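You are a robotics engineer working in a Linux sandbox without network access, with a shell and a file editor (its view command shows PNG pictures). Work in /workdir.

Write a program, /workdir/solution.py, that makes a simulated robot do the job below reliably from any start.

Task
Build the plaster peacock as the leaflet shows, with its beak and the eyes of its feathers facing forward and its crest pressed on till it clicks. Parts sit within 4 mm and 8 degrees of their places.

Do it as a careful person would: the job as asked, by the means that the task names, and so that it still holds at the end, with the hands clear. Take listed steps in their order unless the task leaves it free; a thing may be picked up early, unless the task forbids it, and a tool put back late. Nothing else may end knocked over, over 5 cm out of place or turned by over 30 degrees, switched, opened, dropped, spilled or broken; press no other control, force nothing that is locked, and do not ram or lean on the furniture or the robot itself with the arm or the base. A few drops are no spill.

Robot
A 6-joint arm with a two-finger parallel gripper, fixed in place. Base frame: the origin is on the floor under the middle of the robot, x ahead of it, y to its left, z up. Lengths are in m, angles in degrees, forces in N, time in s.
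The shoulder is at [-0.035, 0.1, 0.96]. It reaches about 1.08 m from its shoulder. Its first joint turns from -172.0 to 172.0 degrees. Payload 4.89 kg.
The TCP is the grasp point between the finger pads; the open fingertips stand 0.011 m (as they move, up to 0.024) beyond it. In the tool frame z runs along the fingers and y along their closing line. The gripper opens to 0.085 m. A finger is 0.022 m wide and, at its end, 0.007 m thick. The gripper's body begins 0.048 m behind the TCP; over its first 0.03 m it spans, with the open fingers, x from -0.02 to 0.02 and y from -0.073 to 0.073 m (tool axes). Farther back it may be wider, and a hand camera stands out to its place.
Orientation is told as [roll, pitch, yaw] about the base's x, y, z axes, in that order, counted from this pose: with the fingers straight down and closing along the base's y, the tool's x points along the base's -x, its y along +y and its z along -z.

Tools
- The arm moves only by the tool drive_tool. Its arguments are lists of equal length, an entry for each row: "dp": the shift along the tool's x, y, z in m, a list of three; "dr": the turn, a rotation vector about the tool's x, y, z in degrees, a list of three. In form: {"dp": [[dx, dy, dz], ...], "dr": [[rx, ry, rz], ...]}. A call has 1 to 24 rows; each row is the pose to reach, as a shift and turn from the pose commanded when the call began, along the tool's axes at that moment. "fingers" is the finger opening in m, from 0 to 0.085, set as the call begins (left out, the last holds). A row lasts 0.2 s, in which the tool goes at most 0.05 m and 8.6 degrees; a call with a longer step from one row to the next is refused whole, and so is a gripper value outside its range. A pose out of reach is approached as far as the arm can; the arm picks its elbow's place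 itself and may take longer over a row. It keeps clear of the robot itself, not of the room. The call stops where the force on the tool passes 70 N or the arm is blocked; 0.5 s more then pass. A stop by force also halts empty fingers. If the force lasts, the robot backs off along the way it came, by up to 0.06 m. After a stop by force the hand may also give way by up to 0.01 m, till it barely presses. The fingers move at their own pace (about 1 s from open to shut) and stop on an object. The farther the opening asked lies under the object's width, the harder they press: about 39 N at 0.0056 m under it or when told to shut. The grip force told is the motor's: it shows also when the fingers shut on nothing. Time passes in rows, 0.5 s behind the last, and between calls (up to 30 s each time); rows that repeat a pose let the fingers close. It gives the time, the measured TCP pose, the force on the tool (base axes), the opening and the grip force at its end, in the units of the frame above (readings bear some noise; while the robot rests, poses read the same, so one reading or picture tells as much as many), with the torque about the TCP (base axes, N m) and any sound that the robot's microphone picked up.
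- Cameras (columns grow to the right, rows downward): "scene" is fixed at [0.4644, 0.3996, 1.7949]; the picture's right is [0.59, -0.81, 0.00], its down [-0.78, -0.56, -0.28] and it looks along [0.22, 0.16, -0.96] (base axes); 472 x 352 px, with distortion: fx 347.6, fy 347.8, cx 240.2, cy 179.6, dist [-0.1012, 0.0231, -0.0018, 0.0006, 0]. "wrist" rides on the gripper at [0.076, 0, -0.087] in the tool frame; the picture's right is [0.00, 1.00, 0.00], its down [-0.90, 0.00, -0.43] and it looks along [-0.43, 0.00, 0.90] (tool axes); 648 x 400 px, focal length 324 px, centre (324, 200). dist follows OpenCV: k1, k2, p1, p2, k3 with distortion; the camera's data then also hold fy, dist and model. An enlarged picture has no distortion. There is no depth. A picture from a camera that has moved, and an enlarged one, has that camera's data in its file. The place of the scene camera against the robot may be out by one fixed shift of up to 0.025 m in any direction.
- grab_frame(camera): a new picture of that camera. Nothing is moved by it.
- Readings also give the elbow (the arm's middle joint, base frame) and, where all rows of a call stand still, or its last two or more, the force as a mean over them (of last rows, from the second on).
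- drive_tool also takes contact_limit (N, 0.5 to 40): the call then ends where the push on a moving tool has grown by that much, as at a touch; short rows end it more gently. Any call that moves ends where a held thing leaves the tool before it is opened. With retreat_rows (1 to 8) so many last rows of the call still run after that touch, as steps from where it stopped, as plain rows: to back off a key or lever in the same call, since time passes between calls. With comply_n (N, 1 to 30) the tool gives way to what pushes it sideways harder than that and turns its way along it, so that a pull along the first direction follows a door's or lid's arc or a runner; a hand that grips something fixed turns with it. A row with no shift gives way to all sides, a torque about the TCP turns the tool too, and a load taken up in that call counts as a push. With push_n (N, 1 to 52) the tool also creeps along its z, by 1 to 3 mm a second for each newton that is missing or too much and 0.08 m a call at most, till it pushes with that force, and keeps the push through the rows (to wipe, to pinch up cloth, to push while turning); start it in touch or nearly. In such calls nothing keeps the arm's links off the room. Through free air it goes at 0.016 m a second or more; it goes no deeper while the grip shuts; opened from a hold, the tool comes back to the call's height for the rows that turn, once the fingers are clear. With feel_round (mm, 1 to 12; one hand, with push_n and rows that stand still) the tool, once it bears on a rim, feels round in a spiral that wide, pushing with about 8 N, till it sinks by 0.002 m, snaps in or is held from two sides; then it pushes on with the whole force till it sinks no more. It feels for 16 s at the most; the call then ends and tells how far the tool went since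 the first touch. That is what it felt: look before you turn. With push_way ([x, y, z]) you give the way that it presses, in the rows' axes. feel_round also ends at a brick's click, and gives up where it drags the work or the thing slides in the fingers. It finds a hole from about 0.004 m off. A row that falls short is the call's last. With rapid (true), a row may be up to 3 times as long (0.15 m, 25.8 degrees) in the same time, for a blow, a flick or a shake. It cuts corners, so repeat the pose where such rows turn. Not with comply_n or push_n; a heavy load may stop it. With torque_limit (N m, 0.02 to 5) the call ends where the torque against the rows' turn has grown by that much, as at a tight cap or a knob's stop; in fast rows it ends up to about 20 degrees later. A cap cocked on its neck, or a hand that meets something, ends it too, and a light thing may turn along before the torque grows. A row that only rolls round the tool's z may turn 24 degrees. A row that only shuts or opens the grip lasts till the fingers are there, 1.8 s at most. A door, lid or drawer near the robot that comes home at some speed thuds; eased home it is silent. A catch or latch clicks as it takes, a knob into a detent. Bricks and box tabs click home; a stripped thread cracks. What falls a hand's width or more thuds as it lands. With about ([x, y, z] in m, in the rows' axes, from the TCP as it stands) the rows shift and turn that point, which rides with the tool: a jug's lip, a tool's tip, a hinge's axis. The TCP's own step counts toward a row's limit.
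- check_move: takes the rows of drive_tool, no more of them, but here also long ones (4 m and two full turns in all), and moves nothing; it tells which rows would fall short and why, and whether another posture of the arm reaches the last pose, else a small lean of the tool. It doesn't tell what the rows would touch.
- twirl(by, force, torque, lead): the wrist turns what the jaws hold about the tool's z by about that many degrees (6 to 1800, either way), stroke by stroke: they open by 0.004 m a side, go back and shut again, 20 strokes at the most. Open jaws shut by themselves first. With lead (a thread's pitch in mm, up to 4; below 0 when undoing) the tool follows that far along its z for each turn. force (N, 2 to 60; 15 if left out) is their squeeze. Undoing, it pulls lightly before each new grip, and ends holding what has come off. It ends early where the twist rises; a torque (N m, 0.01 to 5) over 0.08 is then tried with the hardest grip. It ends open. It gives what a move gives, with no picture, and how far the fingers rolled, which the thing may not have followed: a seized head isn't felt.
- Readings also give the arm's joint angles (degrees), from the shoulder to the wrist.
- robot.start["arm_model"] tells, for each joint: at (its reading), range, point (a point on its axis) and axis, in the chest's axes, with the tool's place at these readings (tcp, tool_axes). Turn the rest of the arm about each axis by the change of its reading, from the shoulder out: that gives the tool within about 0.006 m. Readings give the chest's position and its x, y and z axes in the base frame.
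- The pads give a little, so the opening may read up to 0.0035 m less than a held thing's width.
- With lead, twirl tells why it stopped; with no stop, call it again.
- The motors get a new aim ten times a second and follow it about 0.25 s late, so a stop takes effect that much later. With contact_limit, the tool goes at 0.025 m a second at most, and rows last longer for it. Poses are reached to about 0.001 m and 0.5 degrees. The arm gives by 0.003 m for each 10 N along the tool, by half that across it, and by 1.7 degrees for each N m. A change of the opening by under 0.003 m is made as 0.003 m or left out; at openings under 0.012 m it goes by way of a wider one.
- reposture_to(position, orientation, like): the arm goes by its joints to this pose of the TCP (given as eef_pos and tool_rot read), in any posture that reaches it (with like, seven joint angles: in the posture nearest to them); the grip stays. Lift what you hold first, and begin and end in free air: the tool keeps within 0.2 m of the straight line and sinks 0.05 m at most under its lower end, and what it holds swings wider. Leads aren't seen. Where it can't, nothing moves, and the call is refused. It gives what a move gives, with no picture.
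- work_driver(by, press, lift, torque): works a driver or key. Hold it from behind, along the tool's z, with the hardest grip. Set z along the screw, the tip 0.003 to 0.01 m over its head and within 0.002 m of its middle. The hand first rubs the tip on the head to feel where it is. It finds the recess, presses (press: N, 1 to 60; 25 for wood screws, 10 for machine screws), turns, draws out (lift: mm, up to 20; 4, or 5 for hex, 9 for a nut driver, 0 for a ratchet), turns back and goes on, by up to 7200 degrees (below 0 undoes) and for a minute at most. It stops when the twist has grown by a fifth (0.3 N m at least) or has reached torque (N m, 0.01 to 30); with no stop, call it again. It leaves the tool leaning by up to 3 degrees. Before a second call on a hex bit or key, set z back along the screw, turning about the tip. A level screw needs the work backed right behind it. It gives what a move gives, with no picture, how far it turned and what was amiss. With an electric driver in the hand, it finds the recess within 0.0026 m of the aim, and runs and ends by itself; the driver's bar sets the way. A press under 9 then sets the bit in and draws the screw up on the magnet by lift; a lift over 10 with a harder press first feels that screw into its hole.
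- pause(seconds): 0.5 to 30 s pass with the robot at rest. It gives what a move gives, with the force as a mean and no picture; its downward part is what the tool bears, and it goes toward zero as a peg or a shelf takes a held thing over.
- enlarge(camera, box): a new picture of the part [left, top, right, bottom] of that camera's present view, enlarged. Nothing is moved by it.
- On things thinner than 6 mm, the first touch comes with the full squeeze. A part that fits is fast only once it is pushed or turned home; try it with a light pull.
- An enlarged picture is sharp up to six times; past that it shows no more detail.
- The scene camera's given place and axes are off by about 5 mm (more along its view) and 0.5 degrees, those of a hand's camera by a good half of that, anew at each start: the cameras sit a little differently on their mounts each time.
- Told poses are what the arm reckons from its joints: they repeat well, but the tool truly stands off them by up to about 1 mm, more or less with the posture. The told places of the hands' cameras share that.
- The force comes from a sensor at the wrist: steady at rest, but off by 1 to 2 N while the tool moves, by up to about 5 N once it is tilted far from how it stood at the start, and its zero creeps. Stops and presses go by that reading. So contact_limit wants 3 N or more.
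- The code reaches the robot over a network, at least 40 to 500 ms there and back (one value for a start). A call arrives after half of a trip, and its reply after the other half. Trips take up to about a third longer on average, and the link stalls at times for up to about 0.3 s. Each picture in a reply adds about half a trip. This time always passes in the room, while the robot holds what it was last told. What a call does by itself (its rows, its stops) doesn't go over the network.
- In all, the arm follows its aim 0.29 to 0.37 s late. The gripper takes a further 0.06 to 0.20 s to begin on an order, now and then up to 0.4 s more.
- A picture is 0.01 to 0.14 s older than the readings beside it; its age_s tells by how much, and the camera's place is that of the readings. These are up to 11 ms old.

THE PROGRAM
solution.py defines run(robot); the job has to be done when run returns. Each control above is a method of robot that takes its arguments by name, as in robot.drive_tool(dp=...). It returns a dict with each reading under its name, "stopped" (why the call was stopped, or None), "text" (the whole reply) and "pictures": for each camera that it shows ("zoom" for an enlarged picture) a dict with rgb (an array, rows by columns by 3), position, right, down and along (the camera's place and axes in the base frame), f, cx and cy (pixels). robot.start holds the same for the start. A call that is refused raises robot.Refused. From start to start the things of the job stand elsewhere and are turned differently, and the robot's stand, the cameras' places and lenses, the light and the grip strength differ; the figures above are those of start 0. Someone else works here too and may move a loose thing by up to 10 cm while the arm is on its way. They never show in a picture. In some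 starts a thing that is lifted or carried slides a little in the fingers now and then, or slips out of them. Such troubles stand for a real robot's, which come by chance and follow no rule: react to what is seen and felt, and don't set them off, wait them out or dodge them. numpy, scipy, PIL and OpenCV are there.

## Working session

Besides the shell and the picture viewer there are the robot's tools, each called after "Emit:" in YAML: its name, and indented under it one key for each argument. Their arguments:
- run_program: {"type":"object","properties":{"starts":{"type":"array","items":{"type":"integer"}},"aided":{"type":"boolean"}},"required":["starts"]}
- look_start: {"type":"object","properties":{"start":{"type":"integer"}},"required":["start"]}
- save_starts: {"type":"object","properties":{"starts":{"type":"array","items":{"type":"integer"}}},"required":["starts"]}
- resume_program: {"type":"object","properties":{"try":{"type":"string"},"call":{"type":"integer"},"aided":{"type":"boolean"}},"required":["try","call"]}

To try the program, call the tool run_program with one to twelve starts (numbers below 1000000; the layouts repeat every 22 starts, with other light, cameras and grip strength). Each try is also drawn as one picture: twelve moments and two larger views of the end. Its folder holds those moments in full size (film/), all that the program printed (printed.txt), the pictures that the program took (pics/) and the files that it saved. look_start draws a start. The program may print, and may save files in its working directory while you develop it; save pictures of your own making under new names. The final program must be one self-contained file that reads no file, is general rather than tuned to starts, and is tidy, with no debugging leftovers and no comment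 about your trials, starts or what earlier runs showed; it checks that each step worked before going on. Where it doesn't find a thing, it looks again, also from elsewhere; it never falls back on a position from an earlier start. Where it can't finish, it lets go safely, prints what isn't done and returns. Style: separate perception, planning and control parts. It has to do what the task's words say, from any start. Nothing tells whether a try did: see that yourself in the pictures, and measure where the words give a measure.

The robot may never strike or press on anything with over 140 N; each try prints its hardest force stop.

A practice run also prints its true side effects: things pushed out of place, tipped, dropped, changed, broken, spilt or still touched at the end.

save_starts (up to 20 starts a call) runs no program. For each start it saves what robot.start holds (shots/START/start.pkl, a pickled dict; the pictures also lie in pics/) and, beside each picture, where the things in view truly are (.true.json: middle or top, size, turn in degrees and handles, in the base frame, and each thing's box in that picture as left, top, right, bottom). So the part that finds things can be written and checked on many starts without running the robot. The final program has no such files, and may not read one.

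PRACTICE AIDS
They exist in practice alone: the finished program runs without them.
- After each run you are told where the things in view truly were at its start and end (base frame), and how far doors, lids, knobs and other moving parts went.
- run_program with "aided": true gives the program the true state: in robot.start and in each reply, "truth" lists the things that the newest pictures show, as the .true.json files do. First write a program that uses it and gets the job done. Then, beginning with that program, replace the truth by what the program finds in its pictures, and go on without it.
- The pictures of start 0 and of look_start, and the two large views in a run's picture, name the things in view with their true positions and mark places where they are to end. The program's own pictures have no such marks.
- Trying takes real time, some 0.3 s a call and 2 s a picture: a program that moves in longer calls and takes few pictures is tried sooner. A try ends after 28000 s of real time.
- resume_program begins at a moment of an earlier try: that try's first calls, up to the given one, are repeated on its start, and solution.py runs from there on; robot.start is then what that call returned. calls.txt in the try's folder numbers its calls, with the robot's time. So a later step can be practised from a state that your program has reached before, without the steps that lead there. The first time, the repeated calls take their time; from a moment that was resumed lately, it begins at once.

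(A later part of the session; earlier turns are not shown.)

```bash
cd /workdir; ls -la . src dev data runs | head -120; cat src/a_geometry.py
```

```text
.:
total 17284
drwxr-xr-x  9 agent agent    4096 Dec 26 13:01 .
drwxr-xr-x 22 root  root     4096 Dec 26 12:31 ..
drwxr-xr-x  2 agent agent    4096 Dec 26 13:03 data
drwxr-xr-x  2 agent agent    4096 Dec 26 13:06 dev
-rw-r--r--  1 agent agent 2372555 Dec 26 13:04 m0.png
-rw-r--r--  1 agent agent 2946744 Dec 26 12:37 m1.png
-rw-r--r--  1 agent agent     313 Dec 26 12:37 mont.py
drwxr-xr-x  2 agent agent    4096 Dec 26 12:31 pics
drwxr-xr-x 19 agent agent    4096 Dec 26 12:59 runs
-rw-r--r--  1 agent agent 2412004 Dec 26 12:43 s_body.png
-rw-r--r--  1 agent agent 2346594 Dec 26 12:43 s_crest.png
-rw-r--r--  1 agent agent 1093271 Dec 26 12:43 s_feather.png
-rw-r--r--  1 agent agent 2404086 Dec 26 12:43 s_neck.png
-rw-r--r--  1 agent agent 4065485 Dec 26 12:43 s_plinth.png
drwxr-xr-x 26 agent agent    4096 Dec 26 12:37 shots
-rw-r--r--  1 agent agent    4555 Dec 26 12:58 solution.py
drwxr-xr-x  2 agent agent    4096 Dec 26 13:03 src
drwxr-xr-x  3 agent agent    4096 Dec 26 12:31 start0

data:
total 187500
drwxr-xr-x 2 agent agent     4096 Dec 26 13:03 .
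drwxr-xr-x 9 agent agent     4096 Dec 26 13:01 ..
-rw-r--r-- 1 agent agent 13725843 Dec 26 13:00 0.pkl
-rw-r--r-- 1 agent agent 13725880 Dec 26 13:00 11.pkl
-rw-r--r-- 1 agent agent 13725880 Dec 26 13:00 13.pkl
-rw-r--r-- 1 agent agent 13725843 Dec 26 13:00 14.pkl
-rw-r--r-- 1 agent agent 13725880 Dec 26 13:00 16.pkl
-rw-r--r-- 1 agent agent 13725880 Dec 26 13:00 17.pkl
-rw-r--r-- 1 agent agent 13725843 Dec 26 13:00 19.pkl
-rw-r--r-- 1 agent agent 13725880 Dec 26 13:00 2.pkl
-rw-r--r-- 1 agent agent 13725880 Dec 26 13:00 21.pkl
-rw-r--r-- 1 agent agent 27232352 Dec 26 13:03 3.pkl
-rw-r--r-- 1 agent agent 13725843 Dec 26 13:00 5.pkl
-rw-r--r-- 1 agent agent 13725880 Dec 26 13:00 7.pkl
-rw-r--r-- 1 agent agent 13725880 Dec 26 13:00 8.pkl

dev:
total 68
drwxr-xr-x 2 agent agent 4096 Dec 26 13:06 .
drwxr-xr-x 9 agent agent 4096 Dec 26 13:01 ..
-rw-r--r-- 1 agent agent 1284 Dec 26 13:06 D.pkl
-rw-r--r-- 1 agent agent  284 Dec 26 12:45 cal3.pkl
-rw-r--r-- 1 agent agent 1847 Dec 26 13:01 colors.py
-rw-r--r-- 1 agent agent 2882 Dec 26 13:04 dims.py
-rw-r--r-- 1 agent agent  681 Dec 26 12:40 k.py
-rw-r--r-- 1 agent agent 2724 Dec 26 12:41 lib0.py
-rw-r--r-- 1 agent agent 3465 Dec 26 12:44 meas1.py
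-rw-r--r-- 1 agent agent  887 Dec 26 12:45 meas2.py
-rw-r--r-- 1 agent agent 1428 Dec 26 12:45 meas3.py
-rw-r--r-- 1 agent agent 1081 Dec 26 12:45 meas4.py
-rw-r--r-- 1 agent agent 4414 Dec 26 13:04 model.py
-rw-r--r-- 1 agent agent 1971 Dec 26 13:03 refine.py
-rw-r--r-- 1 agent agent  470 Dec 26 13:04 t1.py
-rw-r--r-- 1 agent agent  475 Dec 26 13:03 viz.py

runs:
total 76
drwxr-xr-x 19 agent agent 4096 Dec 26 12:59 .
drwxr-xr-x  9 agent agent 4096 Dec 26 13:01 ..
drwxr-xr-x  4 agent agent 4096 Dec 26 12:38 003_start20
drwxr-xr-x  4 agent agent 4096 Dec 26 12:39 004_start20
drwxr-xr-x  4 agent agent 4096 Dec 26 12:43 005_start3
drwxr-xr-x  4 agent agent 4096 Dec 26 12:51 006_start3
drwxr-xr-x  4 agent agent 4096 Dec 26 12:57 007_start3
drwxr-xr-x  4 agent agent 4096 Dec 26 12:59 008_start0
drwxr-xr-x  4 agent agent 4096 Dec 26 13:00 008_start11
drwxr-xr-x  4 agent agent 4096 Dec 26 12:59 008_start13
drwxr-xr-x  4 agent agent 4096 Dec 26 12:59 008_start14
drwxr-xr-x  4 agent agent 4096 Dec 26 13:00 008_start16
drwxr-xr-x  4 agent agent 4096 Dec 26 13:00 008_start17
drwxr-xr-x  4 agent agent 4096 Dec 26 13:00 008_start19
drwxr-xr-x  4 agent agent 4096 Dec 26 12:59 008_start2
drwxr-xr-x  4 agent agent 4096 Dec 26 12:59 008_start21
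drwxr-xr-x  4 agent agent 4096 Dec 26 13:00 008_start5
drwxr-xr-x  4 agent agent 4096 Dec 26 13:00 008_start7
drwxr-xr-x  4 agent agent 4096 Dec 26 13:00 008_start8

src:
total 28
drwxr-xr-x 2 agent agent  4096 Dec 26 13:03 .
drwxr-xr-x 9 agent agent  4096 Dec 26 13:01 ..
-rw-r--r-- 1 agent agent  4547 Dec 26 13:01 a_geometry.py
-rw-r--r-- 1 agent agent 10319 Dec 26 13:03 c1_fit.py
"""Builds the plaster peacock: feathers from the outside in, then body, neck and crest.

Lengths are in metres and angles in degrees; a pose is a 4 x 4 matrix.
Parts of the program: geometry, the kit, perception, planning, control, the job.
"""
import itertools

import cv2
import numpy as np
from scipy.optimize import least_squares
from scipy.spatial import ConvexHull
from scipy.spatial.transform import Rotation

MM = 0.001
UP = np.array([0.0, 0.0, 1.0])


class Trouble(Exception):
    """A step did not work; the job may try it again."""


# ============================================================================
# Geometry
# ============================================================================

def rigid(rotation=None, position=(0, 0, 0)):
    pose = np.eye(4)
    if rotation is not None:
        pose[:3, :3] = rotation
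    pose[:3, 3] = position
    return pose


def shift(x=0.0, y=0.0, z=0.0):
    return rigid(position=(x, y, z))


def turn(axis, degrees):
    """A turn about the axis 'x', 'y' or 'z'."""
    i, j = {"x": (1, 2), "y": (2, 0), "z": (0, 1)}[axis]
    c, s = np.cos(np.radians(degrees)), np.sin(np.radians(degrees))
    pose = np.eye(4)
    pose[i, i], pose[i, j], pose[j, i], pose[j, j] = c, -s, s, c
    return pose


def twist(step):
    """The pose of a shift step[:3] and a rotation vector step[3:]."""
    return rigid(cv2.Rodrigues(np.radians(np.array(step[3:], float)))[0], step[:3])


def untwist(pose):
    return np.r_[pose[:3, 3], Rotation.from_matrix(pose[:3, :3]).as_rotvec(degrees=True)]


def inverse(pose):
    return rigid(pose[:3, :3].T, -pose[:3, :3].T @ pose[:3, 3])


def moved(pose, points):
    return np.asarray(points) @ pose[:3, :3].T + pose[:3, 3]


def unit(vectors):
    return vectors / np.linalg.norm(vectors, axis=-1, keepdims=True)


def gap(a, b):
    """Distance and angle between two poses."""
    step = untwist(inverse(a) @ b)
    return np.linalg.norm(step[:3]), np.linalg.norm(step[3:])


def between(a, b, share):
    return a @ twist(untwist(inverse(a) @ b) * share)


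def heading(vector):
    return np.degrees(np.arctan2(vector[1], vector[0]))


def lean(vector):
    """Angle of a unit vector from straight up."""
    return np.degrees(np.arccos(np.clip(vector[2], -1, 1)))


def box_corners(low, high):
    return np.array(list(itertools.product(*zip(low, high))), float)


def ring(rx, ry, z, y=0.0, count=24, power=2.0):
    """Points of a level ellipse (or a squarer oval) about the z axis."""
    a = np.linspace(0, 2 * np.pi, count, endpoint=False)
    c, s = np.cos(a), np.sin(a)
    scale = (abs(c) ** power + abs(s) ** power) ** (-1 / power)
    return np.c_[rx * c * scale, y + ry * s * scale, np.full(count, z)]


def ovoid(radii, centre, low, high, count=32):
    """Points of an ellipsoid that is cut off flat at two heights."""
    ends = np.arcsin(np.clip((np.array([low, high]) - centre[2]) / radii[2], -0.995, 0.995))
    return np.vstack([ring(radii[0] * np.cos(a), radii[1] * np.cos(a), radii[2] * np.sin(a), count=count)
                      for a in np.linspace(*ends, count // 2 - 2)]) + centre


def slab(outline, front, back):
    """An outline in x and z, drawn out along y."""
    return np.array([(x, y, z) for x, z in np.asarray(outline)[:, :2] for y in (front, back)])


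class Piece:
    """A convex solid of one paint, given by points in millimetres."""

    def __init__(self, paint, points, traced=True):
        hull = ConvexHull(np.asarray(points) * MM)
        self.paint, self.traced = paint, traced
        self.points = hull.points[hull.vertices]
        self.planes = hull.equations[np.unique(hull.equations.round(7), axis=0, return_index=True)[1]]
        self.centre = (self.points.min(0) + self.points.max(0)) / 2
        self.radius = np.linalg.norm(self.points - self.centre, axis=1).max()

    def ray_depths(self, origin, rays):
        """How far each unit ray runs till it enters the solid; infinite where it misses."""
        depths = np.full(len(rays), np.inf)
        to_centre = self.centre - origin
        near = np.flatnonzero(to_centre @ to_centre - (rays @ to_centre) ** 2 < self.radius ** 2)
        if len(near):
            rate = rays[near] @ self.planes[:, :3].T
            at = -(self.planes[:, :3] @ origin + self.planes[:, 3]) / np.where(rate == 0, 1e-12, rate)
            enters = np.where(rate < 0, at, -np.inf).max(1)
            leaves = np.where(rate >= 0, at, np.inf).min(1)
            depths[near] = np.where((enters < leaves) & (enters > 0), enters, np.inf)
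        return depths
```

```bash
cd /workdir; cat src/c1_fit.py; cat dev/model.py
```

```text
# ============================================================================
# Perception: pictures, paints, and fitting a model's edges to a picture
# ============================================================================

# Hue, its tolerance and the least saturation of the coloured paints.
HUES = {"blue": (222, 22, 0.33), "green": (127, 26, 0.33), "teal": (177, 24, 0.28), "pink": (336, 20, 0.3),
        "purple": (274, 24, 0.28), "yellow": (47, 16, 0.64), "gold": (44, 24, 0.6), "table": (28, 16, 0.17)}


def ramp(value, middle, width):
    return np.clip((value - middle) / width + 0.5, 0, 1)


def likeness(paint, hsv):
    """How much colours look like a paint: 0 to 1, or a relative brightness for the plain paints."""
    hue, saturation, value = hsv[..., 0], hsv[..., 1], hsv[..., 2]
    if paint == "dark":
        return -np.log(value + 0.06)
    if paint == "wood":
        return 2.5 * np.log(value + 0.06)
    if paint == "white":
        return ramp(-saturation, -0.22, 0.16) * ramp(value, 0.22, 0.1)
    middle, tolerance, least = HUES[paint]
    like = ramp(-abs((hue - middle + 180) % 360 - 180), -tolerance, 10) * ramp(saturation, least, 0.14)
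    if paint in ("gold", "yellow"):
        glint = ramp(value, 0.9, 0.08) * ramp(-abs(hue - 58), -15, 6) * ramp(saturation, 0.1, 0.1)
        like = np.maximum(like, glint)
    return like


class Picture:
    """An undistorted picture with its camera; columns and rows count from the picture's corner."""

    def __init__(self, data, correction=np.eye(4), hand=None):
        axes = np.array([data["right"], data["down"], data["along"]]).T
        self.told = rigid(Rotation.from_matrix(axes).as_matrix(), data["position"])
        self.camera = self.told @ correction
        self.f, self.centre = data["f"], np.array([data["cx"], data["cy"]])
        self.rgb = cv2.GaussianBlur(np.asarray(data["rgb"], np.float32) / 255, (0, 0), 0.7)
        self.size = np.array(self.rgb.shape[1::-1])
        self.hand = [hand] if hand else []

    def project(self, points, camera=None):
        local = moved(inverse(self.camera if camera is None else camera), points)
        return self.centre + self.f * local[..., :2] / np.maximum(local[..., 2:], 0.01)

    def rays(self, pixels):
        flat = (pixels - self.centre) / self.f
        return unit(np.concatenate([flat, np.ones(flat.shape[:-1] + (1,))], -1)) @ self.camera[:3, :3].T

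    def on_level(self, pixels, height):
        """Where the pixels' rays meet a level plane."""
        rays = self.rays(pixels)
        return self.camera[:3, 3] + rays * (height - self.camera[2, 3]) / np.minimum(rays[..., 2:], -1e-3)

    def shows(self, pixels, border=0):
        return ((pixels >= border) & (pixels < self.size - border)).all(-1)

    def pixels_per_metre(self, point):
        return self.f / np.linalg.norm(point - self.camera[:3, 3])

    def colours(self, pixels):
        at = (pixels - 0.5).astype(np.float32)
        return cv2.remap(self.rgb, at[..., 0], at[..., 1], cv2.INTER_LINEAR, borderMode=cv2.BORDER_REPLICATE)

    def mask(self, *paints):
        hsv = cv2.cvtColor(self.rgb, cv2.COLOR_RGB2HSV)
        return np.max([likeness(paint, hsv) for paint in paints], axis=0) > 0.5

    def first_hits(self, pixels, things):
        """For each pixel the depth, the thing and the paint that it should show."""
        rays = self.rays(pixels)
        depths = np.full(len(rays), np.inf)
        owners, paints = np.full(len(rays), None), np.full(len(rays), "", "U8")
        for thing in things:
            back = inverse(thing.pose)
            origin, local = moved(back, self.camera[:3, 3]), rays @ back[:3, :3].T
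            for piece in thing.kind.pieces:
                here = piece.ray_depths(origin, local)
                nearer = here < depths
                depths[nearer], owners[nearer], paints[nearer] = here[nearer], thing, piece.paint
        return depths, owners, paints


class Edges:
    """The edges that a thing should show in a picture, and where they are found within `reach` metres."""

    def __init__(self, thing, picture, others, reach):
        self.picture = picture
        self.scale = picture.pixels_per_metre(moved(thing.pose, thing.kind.centre))
        self._predict(thing, others)
        self.found, self.seen = self.pixels.copy(), np.zeros(len(self.pixels), bool)
        if len(self.pixels):
            self._search(max(reach * self.scale, 2.5))

    def _predict(self, thing, others):
        picture, rows = self.picture, []
        spacing = max(3.0, thing.kind.radius * self.scale / 28)
        for piece in thing.kind.pieces:
            if not piece.traced:
                continue
            flat = picture.project(moved(thing.pose, piece.points))
            order = cv2.convexHull(flat.astype(np.float32), returnPoints=False).ravel()
            a, b = order, np.roll(order, -1)
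            lengths = np.linalg.norm(flat[b] - flat[a], axis=1) + 1e-9
            ends = np.cumsum(lengths)
            count = int(np.clip(ends[-1] / spacing, 4, 400))
            along = (np.arange(count) + 0.5) * ends[-1] / count
            side = np.searchsorted(ends, along)
            share = 1 - (ends[side] - along)[:, None] / lengths[side, None]
            tangents = (flat[b] - flat[a])[side] / lengths[side, None]
            rows.append((piece.points[a[side]] * (1 - share) + piece.points[b[side]] * share,
                         tangents[:, ::-1] * [1, -1], np.full(count, piece.paint, "U8")))
        points, normals, paints = (np.concatenate(column) for column in zip(*rows))
        world = moved(thing.pose, points)
        pixels = picture.project(world)
        own = np.linalg.norm(world - picture.camera[:3, 3], axis=1)
        probes = np.concatenate([pixels + normals * offset for offset in (-0.8, 0.8, 3.0)])
        things = [thing] + [other for other in others if other is not thing] + picture.hand
        depths, owners, met = (column.reshape(3, -1) for column in picture.first_hits(probes, things))
        covered = ((owners[1:] != thing) & (depths[1:] < own - 3 * MM)).any(0)
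        keep = (picture.shows(pixels, 4) & (owners[0] == thing) & (met[0] == paints) & ~covered
                & (depths[0] > own - thing.kind.bulge) & (met[1] != paints) & (met[2] != paints))
        self.points, self.normals, self.paints = points[keep], normals[keep], paints[keep]
        self.pixels = pixels[keep]

    def _search(self, reach):
        offsets = np.arange(-np.ceil(reach) - 3, np.ceil(reach) + 3.1, 0.5)
        line = self.pixels[:, None] + offsets[None, :, None] * self.normals[:, None]
        sideways = self.normals[:, None, ::-1] * [1, -1]
        profile = np.mean([self.picture.colours(line + k * sideways) for k in (-1, 0, 1)], axis=0)
        hsv = cv2.cvtColor(profile, cv2.COLOR_RGB2HSV)
        like = np.zeros(profile.shape[:2])
        for paint in set(self.paints):
            like[self.paints == paint] = likeness(paint, hsv[self.paints == paint])
        inner = offsets[3:-3]
        fall = like[:, :-6] - like[:, 6:]
        slope = np.linalg.norm(profile[:, 2:-4] - profile[:, 4:-2], axis=2)
        score = np.clip(fall, 0, 1) * np.sqrt(slope) * np.exp(-0.5 * (inner / reach) ** 2)
        best = score.argmax(1)
        near = abs(inner - inner[best, None]) < 1.1
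        best = np.where(near, slope, 0).argmax(1)
        near = abs(inner - inner[best, None]) < 1.1
        weights = near * (slope + 1e-6) ** 2
        self.found = self.pixels + self.normals * ((weights @ inner) / weights.sum(1))[:, None]
        self.seen = np.where(near, fall, 0).max(1) > 0.35

    def misses(self, pose, camera=None):
        """By how many pixels the model at this pose misses each edge that was found."""
        flat = self.picture.project(moved(pose, self.points[self.seen]), camera)
        return ((flat - self.found[self.seen]) * self.normals[self.seen]).sum(1)

    def residuals(self, pose, camera, reach):
        noise = np.hypot(0.4, 0.1 * MM * self.scale)
        width = max(1.5 * noise, reach * self.scale / 3)
        misses = self.misses(pose, camera)
        softened = np.sign(misses) * width * np.sqrt(np.log1p((misses / width) ** 2))
        return softened / noise / np.sqrt(max(1.0, len(misses) / 40))

    def matched(self, pose):
        return (abs(self.misses(pose)) < np.hypot(1.0, 0.45 * MM * self.scale)).sum()


def fit(thing, pictures, others, spread, reaches=(4 * MM, 2 * MM, 1 * MM, 0.6 * MM), pivot=None):
    """Moves the thing to where the pictures show it; returns the share of its edges that agree.

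    `spread` tells how far it may be off along and about the axes of the `pivot` frame.
    """
    start, spread, step = thing.pose, np.asarray(spread, float), np.zeros(6)
    pivot = start if pivot is None else pivot
    rest = inverse(pivot) @ start
    for reach in reaches:
        edges = [Edges(thing, picture, others, reach) for picture in pictures]

        def residuals(x):
            pose = pivot @ twist(x * spread) @ rest
            return np.concatenate([x] + [e.residuals(pose, None, reach) for e in edges])

        step = least_squares(residuals, step, max_nfev=12, xtol=1e-4, ftol=1e-4).x
        thing.pose = pivot @ twist(step * spread) @ rest
    return sum(e.matched(thing.pose) for e in edges) / max(sum(len(e.points) for e in edges), 20)


def calibrate(plinth, pictures, others):
    """Finds the hand camera's error on its mount from pictures of the plinth; returns the correction."""
    spread = np.array([20 * MM, 20 * MM, 10 * MM, 0.05, 0.05, 5, 3 * MM, 3 * MM, 4 * MM, 0.4, 0.4, 0.4])
    start, step = plinth.pose, np.zeros(12)
    for reach in np.array([6, 5, 3, 2, 1, 1]) * MM:
        edges = [Edges(plinth, picture, others, reach) for picture in pictures]

        def residuals(x):
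            pose, correction = start @ twist((x * spread)[:6]), twist((x * spread)[6:])
            return np.concatenate([3 * x] + [e.residuals(pose, e.picture.told @ correction, max(reach, 2 * MM))
                                             for e in edges])

        step = least_squares(residuals, step, max_nfev=15).x
        plinth.pose, correction = start @ twist((step * spread)[:6]), twist((step * spread)[6:])
        for picture in pictures:
            picture.camera = picture.told @ correction
    return correction
D=dict(bev=.6,bpw=2.2,bpw2=2.,fbev=.4,sock_r=62.,hbev=0,fan_y=42.,fan_z=34.,fan_r=62.,fan_t=11.,step=19.5,sock=4.4,dot_r=53.7,dot_s=2.6,dot_y=.5,dot_z=34.,
 sx=105.5,sy=78.,sp=3.3,sh=10.,tx=102.,ty=74.5,th=24.,peg_y=-12.,peg_z=34.,
 f0=4.3,f1=12.9,f2=18.7,f3=20.4,f4=20.,f5=17.,f6=11.5,f7=4.,ft=4.,fz=120.,fp=4.,e1x=14.5,e1z=17.8,e1c=94.5,e2x=11.2,e2z=14.3,e2c=93.5,e3x=6.2,e3z=7.6,e3c=92.5,
 bx=23.,by=37.,bz=26.,bc=21.,hole_y=-10.,hole=5.4,bt=43.,
 n0=8.5,n0y=0.,n1=10.3,n1y=-0.5,n2=9.6,n2y=-3.,n3=8.2,n3y=-3.5,n4=7.3,n4y=-1.,n5=6.8,n5y=1.5,npg=5.,nz0=16.,
 hx=9.,hy=11.,hz=9.,hcy=-1.,hcz=74.,ht=81.,pin=3.,pint=88.5,bky=-22.5,bkz=71.,bk0z=73.5,bkr=3.8,
 c0=6.8,c1=8.9,c2=7.7,cz0=9.,cz1=17.,cz2=19.,ksock=4.8)
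def plinth(d):
    a=np.radians(np.linspace(0,180,49))
    out=np.c_[d['fan_r']*np.cos(a),d['fan_z']+d['fan_r']*np.sin(a)]
    t=d['fan_t'];y=d['fan_y'];b=d['bev'];inn=np.c_[(d['fan_r']-b)*np.cos(a),d['fan_z']+(d['fan_r']-b)*np.sin(a)]
    P=[Piece('teal',np.r_[slab(out[6:-6],y-t+b,y+t-b),slab(inn[6:-6],y-t,y+t)]),Piece('teal',slab(np.r_[out[:7],out[-7:],[(-d['fan_r'],d['th']),(d['fan_r'],d['th'])]],y-t,y+t),traced=False)]
    for k in range(-3,4):
        T=rigid(turn('y',k*d['step'])[:3,:3],(0,d['fan_y'],d['fan_z']))
        s=d['sock'];r=max(d['sock_r'],d['fan_r'])
        P.append(Piece('dark',moved(T,slab([(-s,r-s*s/2/r+.04),(0,r+.05),(s,r-s*s/2/r+.04)],-s,s))))
    for k in range(-8,9):
        c=d['dot_r']*np.array([np.sin(np.radians(10*k)),np.cos(np.radians(10*k)),0])+[0,d['dot_z'],0]
        y=d['fan_y']-d['fan_t']-d['dot_y']
        P.append(Piece('gold',slab(ring(d['dot_s'],d['dot_s'],0,count=12)+c,y,y+.05)))
    P.append(Piece('white',np.r_[ring(d['sx'],d['sy'],0,count=48,power=d['sp']),ring(d['sx'],d['sy'],d['sh'],count=48,power=d['sp']),ring(d['tx'],d['ty'],d['th'],count=48,power=d['sp'])]))
    return P
def feather(d,paint='purple'):
    half=[(d['f0'],30),(d['f1'],60),(d['f2'],80),(d['f3'],91),(d['f4'],100),(d['f5'],109),(d['f6'],116),(d['f7'],d['fz'])]
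    t=d['ft']
    P=[Piece(paint,slab([(s*x,z) for x,z in half for s in(-1,1)],-t,t)),Piece(paint,box_corners((-d['fp'],-t,0),(d['fp'],t,30)))]
    for k,p in ((1,'white'),(2,'teal'),(3,'dark')):
        P.append(Piece(p,slab(ring(d[f'e{k}x'],d[f'e{k}z'],0,d[f'e{k}c']),-t-.1*k-.1,-t-.1*k-.08)))
    return P
def body(d):
    P=[Piece('blue',np.vstack([ring(d['bx']*k,d['by']*k,z,count=40,power=d['bpw2']) for z in np.linspace(0,d['bt'],18) for k in [max(.01,1-abs((z-d['bc'])/d['bz'])**d['bpw'])**(1/d['bpw'])]])),Piece('dark',box_corners((-d['hole'],d['hole_y']-d['hole'],d['bt']),(d['hole'],d['hole_y']+d['hole'],d['bt']+.03)))]
    for s in (-1,1):
        P.append(Piece('green',np.r_[ovoid((5,23,6),(s*20,2,28),0,99,12),ovoid((5,16,5),(s*19,12,16),0,99,12)],traced=False))
    return P
def neck(d):
    R=[ring(d[f'n{k}'],d[f'n{k}'],z,d[f'n{k}y'],16) for k,z in enumerate((d['nz0'],26,36,46,56,68))]
    P=[Piece('blue',np.r_[a,b]) for a,b in zip(R,R[1:])]
    P.append(Piece('blue',ovoid((d['hx'],d['hy'],d['hz']),(0,d['hcy'],d['hcz']),0,d['ht'],24)))
    P.append(Piece('white',box_corners((-d['npg'],-d['npg'],0),(d['npg'],d['npg'],d['nz0']))))
    P.append(Piece('white',np.r_[ring(d['pin'],d['pin'],d['ht'],count=12),ring(d['pin'],d['pin'],d['pint']-1,count=12),ring(d['pin']-1,d['pin']-1,d['pint'],count=12)]))
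    P.append(Piece('yellow',np.r_[slab(ring(d['bkr'],d['bkr'],0,d['bk0z'],12),-11,-11),slab(ring(.5,.5,0,d['bkz'],6),d['bky'],d['bky'])]))
    return P
def crest(d):
    return [Piece('gold',np.r_[ring(d['c0'],d['c0'],0),ring(d['c0'],d['c0'],d['cz0'])]),Piece('gold',np.r_[ring(d['c0'],d['c0'],d['cz0']),ring(d['c1'],d['c1'],d['cz1']),ring(d['c2'],d['c2'],d['cz2'])])]
def block(d):
    s=d['ksock']
    return [Piece('wood',box_corners((-120,-35,0),(120,35,30)))]+[Piece('dark',box_corners((x-s,-s,30),(x+s,s,30.03))) for x in (-90,-30,30,90)]
def leaflet(d):
    return [Piece('white',slab([(-210,0),(210,0)],-96.5,96.5).tolist()+slab([(-210,265),(210,265)],40,41).tolist())]
def truth_things(T):
    out=[]
    for o in T:
        n=o['name'];c=o['centre'];p=rigid(turn('z',o['yaw'])[:3,:3],(c[0],c[1],.74))
        if o['tilt']>5: continue
        if 'feather' in n: out.append((n.split()[0],feather(D,n.split()[0]),p@shift(z=.01)))
        elif 'neck' in n: out.append(('neck',neck(D),p@shift(y=.0062)))
        else: k=n.split()[-1]; out.append((k,globals()[k](D),p))
    return out
```

```bash
cd /workdir; cat dev/lib0.py; cat dev/refine.py; cat dev/viz.py; cat mont.py; cat solution.py
```

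```text
import numpy as np, cv2, pickle, time
from scipy.spatial.transform import Rotation as Rot
R0=np.diag([-1.,1,-1])
def rot_of(r): return Rot.from_euler('xyz',r['tool_rot'],degrees=True).as_matrix()@R0
def rpy_of(R): return Rot.from_matrix(R@R0.T).as_euler('xyz',degrees=True)
def Rz(a): return Rot.from_euler('z',a,degrees=True).as_matrix()
def Ry(a): return Rot.from_euler('y',a,degrees=True).as_matrix()
def Rx(a): return Rot.from_euler('x',a,degrees=True).as_matrix()
class Arm:
    def __init__(s,robot):
        s.robot=robot; s.r=robot.start
        s.p=np.array(s.r['eef_pos']); s.R=rot_of(s.r)
    def go(s,p,R=None,step=0.04,turn=8,**kw):
        R=s.R if R is None else R
        p=np.array(p,float)
        rv=Rot.from_matrix(s.R.T@R).as_rotvec(degrees=True)
        n=max(1,int(np.ceil(max(np.linalg.norm(p-s.p)/step,np.linalg.norm(rv)/turn))))
        p0,Ra=s.p.copy(),s.R.copy()
        poses=[(p0+(p-p0)*k/n,Ra@Rot.from_rotvec(rv*k/n,degrees=True).as_matrix()) for k in range(1,n+1)]
        while poses:
            c,poses=poses[:24],poses[24:]
            r=s.robot.drive_tool(dp=[(s.R.T@(a-s.p)).tolist() for a,b in c],dr=[Rot.from_matrix(s.R.T@b).as_rotvec(degrees=True).tolist() for a,b in c],**kw)
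            s.r=r
            s.p,s.R=c[-1]
            if r['stopped']:
                print('STOP',r['stopped']); s.p=np.array(r['eef_pos']); s.R=rot_of(r); break
        return s.r
CAM_P=np.array([0.076,0,-0.087])
_a=np.radians(25.52)
CAM_R=np.array([[0,1,0],[-np.cos(_a),0,-np.sin(_a)],[-np.sin(_a),0,np.cos(_a)]]).T
def view_pose(target,dist,az,tilt,roll=0):
    """camera looks at target along azimuth az, tilt from straight down"""
    along=Rz(az)@np.array([np.sin(np.radians(tilt)),0,-np.cos(np.radians(tilt))])
    right=Rz(az)@np.array([0,1.,0]); down=np.cross(along,right)
    C=np.array([right,down,along]).T@Rz(roll)
    R=C@CAM_R.T
    return np.array(target)-dist*along-R@CAM_P,R
def proj(pic,P):
    d=np.array(P)-pic['position']
    return np.stack([pic['cx']+pic['f']*(d@pic['right'])/(d@pic['along']),pic['cy']+pic['f']*(d@pic['down'])/(d@pic['along'])],-1)
def ik(p,R):
    W=np.array(p)-0.242*R[:,2]-[0.06,0,0.96]
    q1=np.arctan2(W[1],W[0])-np.arcsin(0.134/np.hypot(W[0],W[1]))
    R1=Rz(np.degrees(q1)); z=R1.T@R[:,2]; W=R1.T@W
    q5=np.arccos(z[1]); a5=np.cross([0,1,0],z)/np.sin(q5)
    phi=np.arctan2(a5[2],-a5[0]); V=W+0.1*a5
    d=np.hypot(V[0],V[2]); c=(d*d-.425**2-.392**2)/(2*.425*.392)
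    if c>1: return None
    q3=np.arccos(c); q2=np.arctan2(V[0],V[2])-np.arctan2(.392*np.sin(q3),.425+.392*np.cos(q3))
    M=(R1@Ry(np.degrees(phi))@Rx(-np.degrees(q5))).T@R@np.array([[-1,0,0],[0,0,1],[0,1,0]])
    return np.degrees([q1,q2,q3,q2+q3-phi,q5,np.arctan2(M[0,2],M[0,0])])
import pickle,glob,sys,time
sys.path.insert(0,'.');from mont import mont
for f in ('src/a_geometry.py','src/c1_fit.py','dev/model.py','dev/viz.py'): exec(open(f).read())
np.set_printoptions(precision=2,suppress=True,linewidth=170)
import os
if os.path.exists('dev/D.pkl'): D.update(pickle.load(open('dev/D.pkl','rb')))
class Kind:
    def __init__(s,pieces):
        s.pieces=pieces;P=np.vstack([p.points for p in pieces if p.traced]);s.centre=(P.min(0)+P.max(0))/2;s.radius=np.linalg.norm(P-s.centre,axis=1).max();s.bulge=.012
class Thing:
    def __init__(s,name,kind,pose): s.name,s.kind,s.pose=name,kind,pose
def mk(n,d):
    P=globals()[n](d)
    if n=='plinth': P[-1].traced=False
    return Kind(P)
def load(f):
    T,log=pickle.load(open(f,'rb'))
    if isinstance(T,dict): T=list(T.values())
    th=[Thing(n,mk(n,D) if n=='plinth' else Kind(P),p) for n,P,p in truth_things(T)]
    pics=[(l[0],Picture(l[3])) for l in log if l[0]!='scene']
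    pl=[t for t in th if t.name=='plinth'][0]; p0=pl.pose
    c=calibrate(pl,[p for n,p in pics if n=='plinth'],th)
    for n,p in pics: p.camera=p.told@c
    return th,pics,c,untwist(inverse(p0)@pl.pose)
if __name__=='__main__':
  for f in sorted(glob.glob('data/*.pkl')):
    t0=time.time();th,pics,c,e=load(f)
    sc=[1e3]*3+[1]*3
    pl=[t for t in th if t.name=='plinth'][0]
    per=[]
    for n,p in pics:
        if n=='plinth':
            t=Thing('x',pl.kind,pl.pose); q=fit(t,[p],[],[.005,.005,.005,.01,.01,2],pivot=pl.pose@shift(0,.042,.08)); per.append(np.r_[(moved(t.pose,[0,.042,.08])-moved(pl.pose,[0,.042,.08]))*1e3,q])
    print(f,'cal',untwist(c)*sc,'pl',e*sc,'perview rms',np.sqrt((np.array(per)**2).mean(0)),'%.1fs'%(time.time()-t0))
    for t in th:
        if t.name in('body','neck','crest'):
            p0=t.pose;q=fit(t,[p for n,p in pics if n==t.name],th,[.005,.005,.005,.01,.01,5 if t.name!='crest' else .001]); print('     ',t.name,untwist(inverse(p0)@t.pose)*sc,round(q,2),end='')
    print()
def overlay(pic,things,others=(),reach=.001,k=1):
    im=cv2.resize((pic.rgb[:,:,::-1]*255).astype(np.uint8),None,fx=k,fy=k,interpolation=cv2.INTER_CUBIC)
    for t in things:
        e=Edges(t,pic,list(things)+list(others),reach)
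        for p,f,s in zip(e.pixels,e.found,e.seen):
            ok=s and np.linalg.norm(p-f)<np.hypot(1,.00045*e.scale)
            cv2.circle(im,tuple(((p*k-.5)*16).astype(int)),14,(0,255,0) if ok else (0,0,255),-1,cv2.LINE_AA,4)
    return im
import cv2,sys,numpy as np,pickle
def mont(ims,cols):
    h=max(i.shape[0] for i in ims);w=max(i.shape[1] for i in ims)
    rows=(len(ims)+cols-1)//cols
    o=np.zeros((rows*h,cols*w,3),np.uint8)
    for k,i in enumerate(ims):
        o[k//cols*h:k//cols*h+i.shape[0],k%cols*w:k%cols*w+i.shape[1]]=i
    return o
import numpy as np, cv2, pickle, time
from scipy.spatial.transform import Rotation as Rot
R0=np.diag([-1.,1,-1])
def rot_of(r): return Rot.from_euler('xyz',r['tool_rot'],degrees=True).as_matrix()@R0
def rpy_of(R): return Rot.from_matrix(R@R0.T).as_euler('xyz',degrees=True)
def Rz(a): return Rot.from_euler('z',a,degrees=True).as_matrix()
def Ry(a): return Rot.from_euler('y',a,degrees=True).as_matrix()
def Rx(a): return Rot.from_euler('x',a,degrees=True).as_matrix()
class Arm:
    def __init__(s,robot):
        s.robot=robot; s.r=robot.start
        s.p=np.array(s.r['eef_pos']); s.R=rot_of(s.r)
    def go(s,p,R=None,step=0.04,turn=8,**kw):
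        R=s.R if R is None else R
        p=np.array(p,float)
        rv=Rot.from_matrix(s.R.T@R).as_rotvec(degrees=True)
        n=max(1,int(np.ceil(max(np.linalg.norm(p-s.p)/step,np.linalg.norm(rv)/turn))))
        p0,Ra=s.p.copy(),s.R.copy()
        poses=[(p0+(p-p0)*k/n,Ra@Rot.from_rotvec(rv*k/n,degrees=True).as_matrix()) for k in range(1,n+1)]
        while poses:
            c,poses=poses[:24],poses[24:]
            r=s.robot.drive_tool(dp=[(s.R.T@(a-s.p)).tolist() for a,b in c],dr=[Rot.from_matrix(s.R.T@b).as_rotvec(degrees=True).tolist() for a,b in c],**kw)
            s.r=r
            s.p,s.R=c[-1]
            if r['stopped']:
                print('STOP',r['stopped']); s.p=np.array(r['eef_pos']); s.R=rot_of(r); break
        return s.r
CAM_P=np.array([0.076,0,-0.087])
_a=np.radians(25.52)
CAM_R=np.array([[0,1,0],[-np.cos(_a),0,-np.sin(_a)],[-np.sin(_a),0,np.cos(_a)]]).T
def view_pose(target,dist,az,tilt,roll=0):
    """camera looks at target along azimuth az, tilt from straight down"""
    along=Rz(az)@np.array([np.sin(np.radians(tilt)),0,-np.cos(np.radians(tilt))])
    right=Rz(az)@np.array([0,1.,0]); down=np.cross(along,right)
    C=np.array([right,down,along]).T@Rz(roll)
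    R=C@CAM_R.T
    return np.array(target)-dist*along-R@CAM_P,R
def proj(pic,P):
    d=np.array(P)-pic['position']
    return np.stack([pic['cx']+pic['f']*(d@pic['right'])/(d@pic['along']),pic['cy']+pic['f']*(d@pic['down'])/(d@pic['along'])],-1)
def ik(p,R):
    W=np.array(p)-0.242*R[:,2]-[0.06,0,0.96]
    q1=np.arctan2(W[1],W[0])-np.arcsin(0.134/np.hypot(W[0],W[1]))
    R1=Rz(np.degrees(q1)); z=R1.T@R[:,2]; W=R1.T@W
    q5=np.arccos(z[1]); a5=np.cross([0,1,0],z)/np.sin(q5)
    phi=np.arctan2(a5[2],-a5[0]); V=W+0.1*a5
    d=np.hypot(V[0],V[2]); c=(d*d-.425**2-.392**2)/(2*.425*.392)
    if c>1: return None
    q3=np.arccos(c); q2=np.arctan2(V[0],V[2])-np.arctan2(.392*np.sin(q3),.425+.392*np.cos(q3))
    M=(R1@Ry(np.degrees(phi))@Rx(-np.degrees(q5))).T@R@np.array([[-1,0,0],[0,0,1],[0,1,0]])
    return np.degrees([q1,q2,q3,q2+q3-phi,q5,np.arctan2(M[0,2],M[0,0])])
def run(robot):
    a=Arm(robot)
    truth={}
    def note(r):
        for o in r.get('truth',[]): truth[(o['name'],round(o['centre'][0],2),round(o['centre'][1],2))]=o
    note(robot.start)
    T={o['name']:o for o in truth.values()}
    log=[]
    def shot(name,box,cam='wrist'):
        r=robot.enlarge(camera=cam,box=[int(b) for b in box]); note(r); log.append((name,a.r['eef_pos'],a.r['tool_rot'],r['pictures']['zoom']))
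    def look(name,target,dist,az,tilt,size,roll=0):
        while True:
            p,R=view_pose(target,dist,az,tilt,roll)
            q=ik(p,R)
            if q is not None and q[2]>20 and p[2]>0.93: break
            dist+=0.01; tilt+=1
            if tilt>70: return
        a.go(p,R)
        h=max(323.6*size/dist/2,33.5)
        shot(name,[324-h*1.62,200-h,324+h*1.62,200+h])
    shot('scene',[0,0,472,352],'scene')
    pl=np.array(T['peacock plinth']['centre']); az=np.degrees(np.arctan2(pl[1],pl[0]-.06))
    def pol(r,a,z): return np.array([.06+r*np.cos(np.radians(a)),r*np.sin(np.radians(a)),z])
    for d in (-1,0,1):
        c=pol(0.42,az+30*d,1.27);t=pol(0.9,az+17*d,0.74);v=t-c
        p,R=view_pose(t,np.linalg.norm(v),np.degrees(np.arctan2(v[1],v[0])),np.degrees(np.arctan2(np.hypot(*v[:2]),-v[2])))
        a.go(p,R); shot('over',[109,0,539,265]); shot('wide',[0,0,648,400])
    fan=pl+Rz(T['peacock plinth']['yaw'])@[0,.042,.02]
    for dist,da,tilt,roll in ((.25,0,30,0),(.3,-60,35,0),(.4,0,35,-80),(.3,60,35,0),(.3,0,30,80)):
        look('plinth',fan,dist,az+da,tilt,0.15,roll)
    for n,sz in (('body',0.09),('neck',0.1),('crest',0.05)):
        c=np.array(T['peacock '+n]['centre']); b=np.degrees(np.arctan2(c[1],c[0]-.06))
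        a.go(pol(0.5,b,1.05),Rz(b)@R0)
        for da in (-35,35): look(n,c,0.33,b+da,35,sz)
    pickle.dump((list(truth.values()),log),open('data.pkl','wb'))
```

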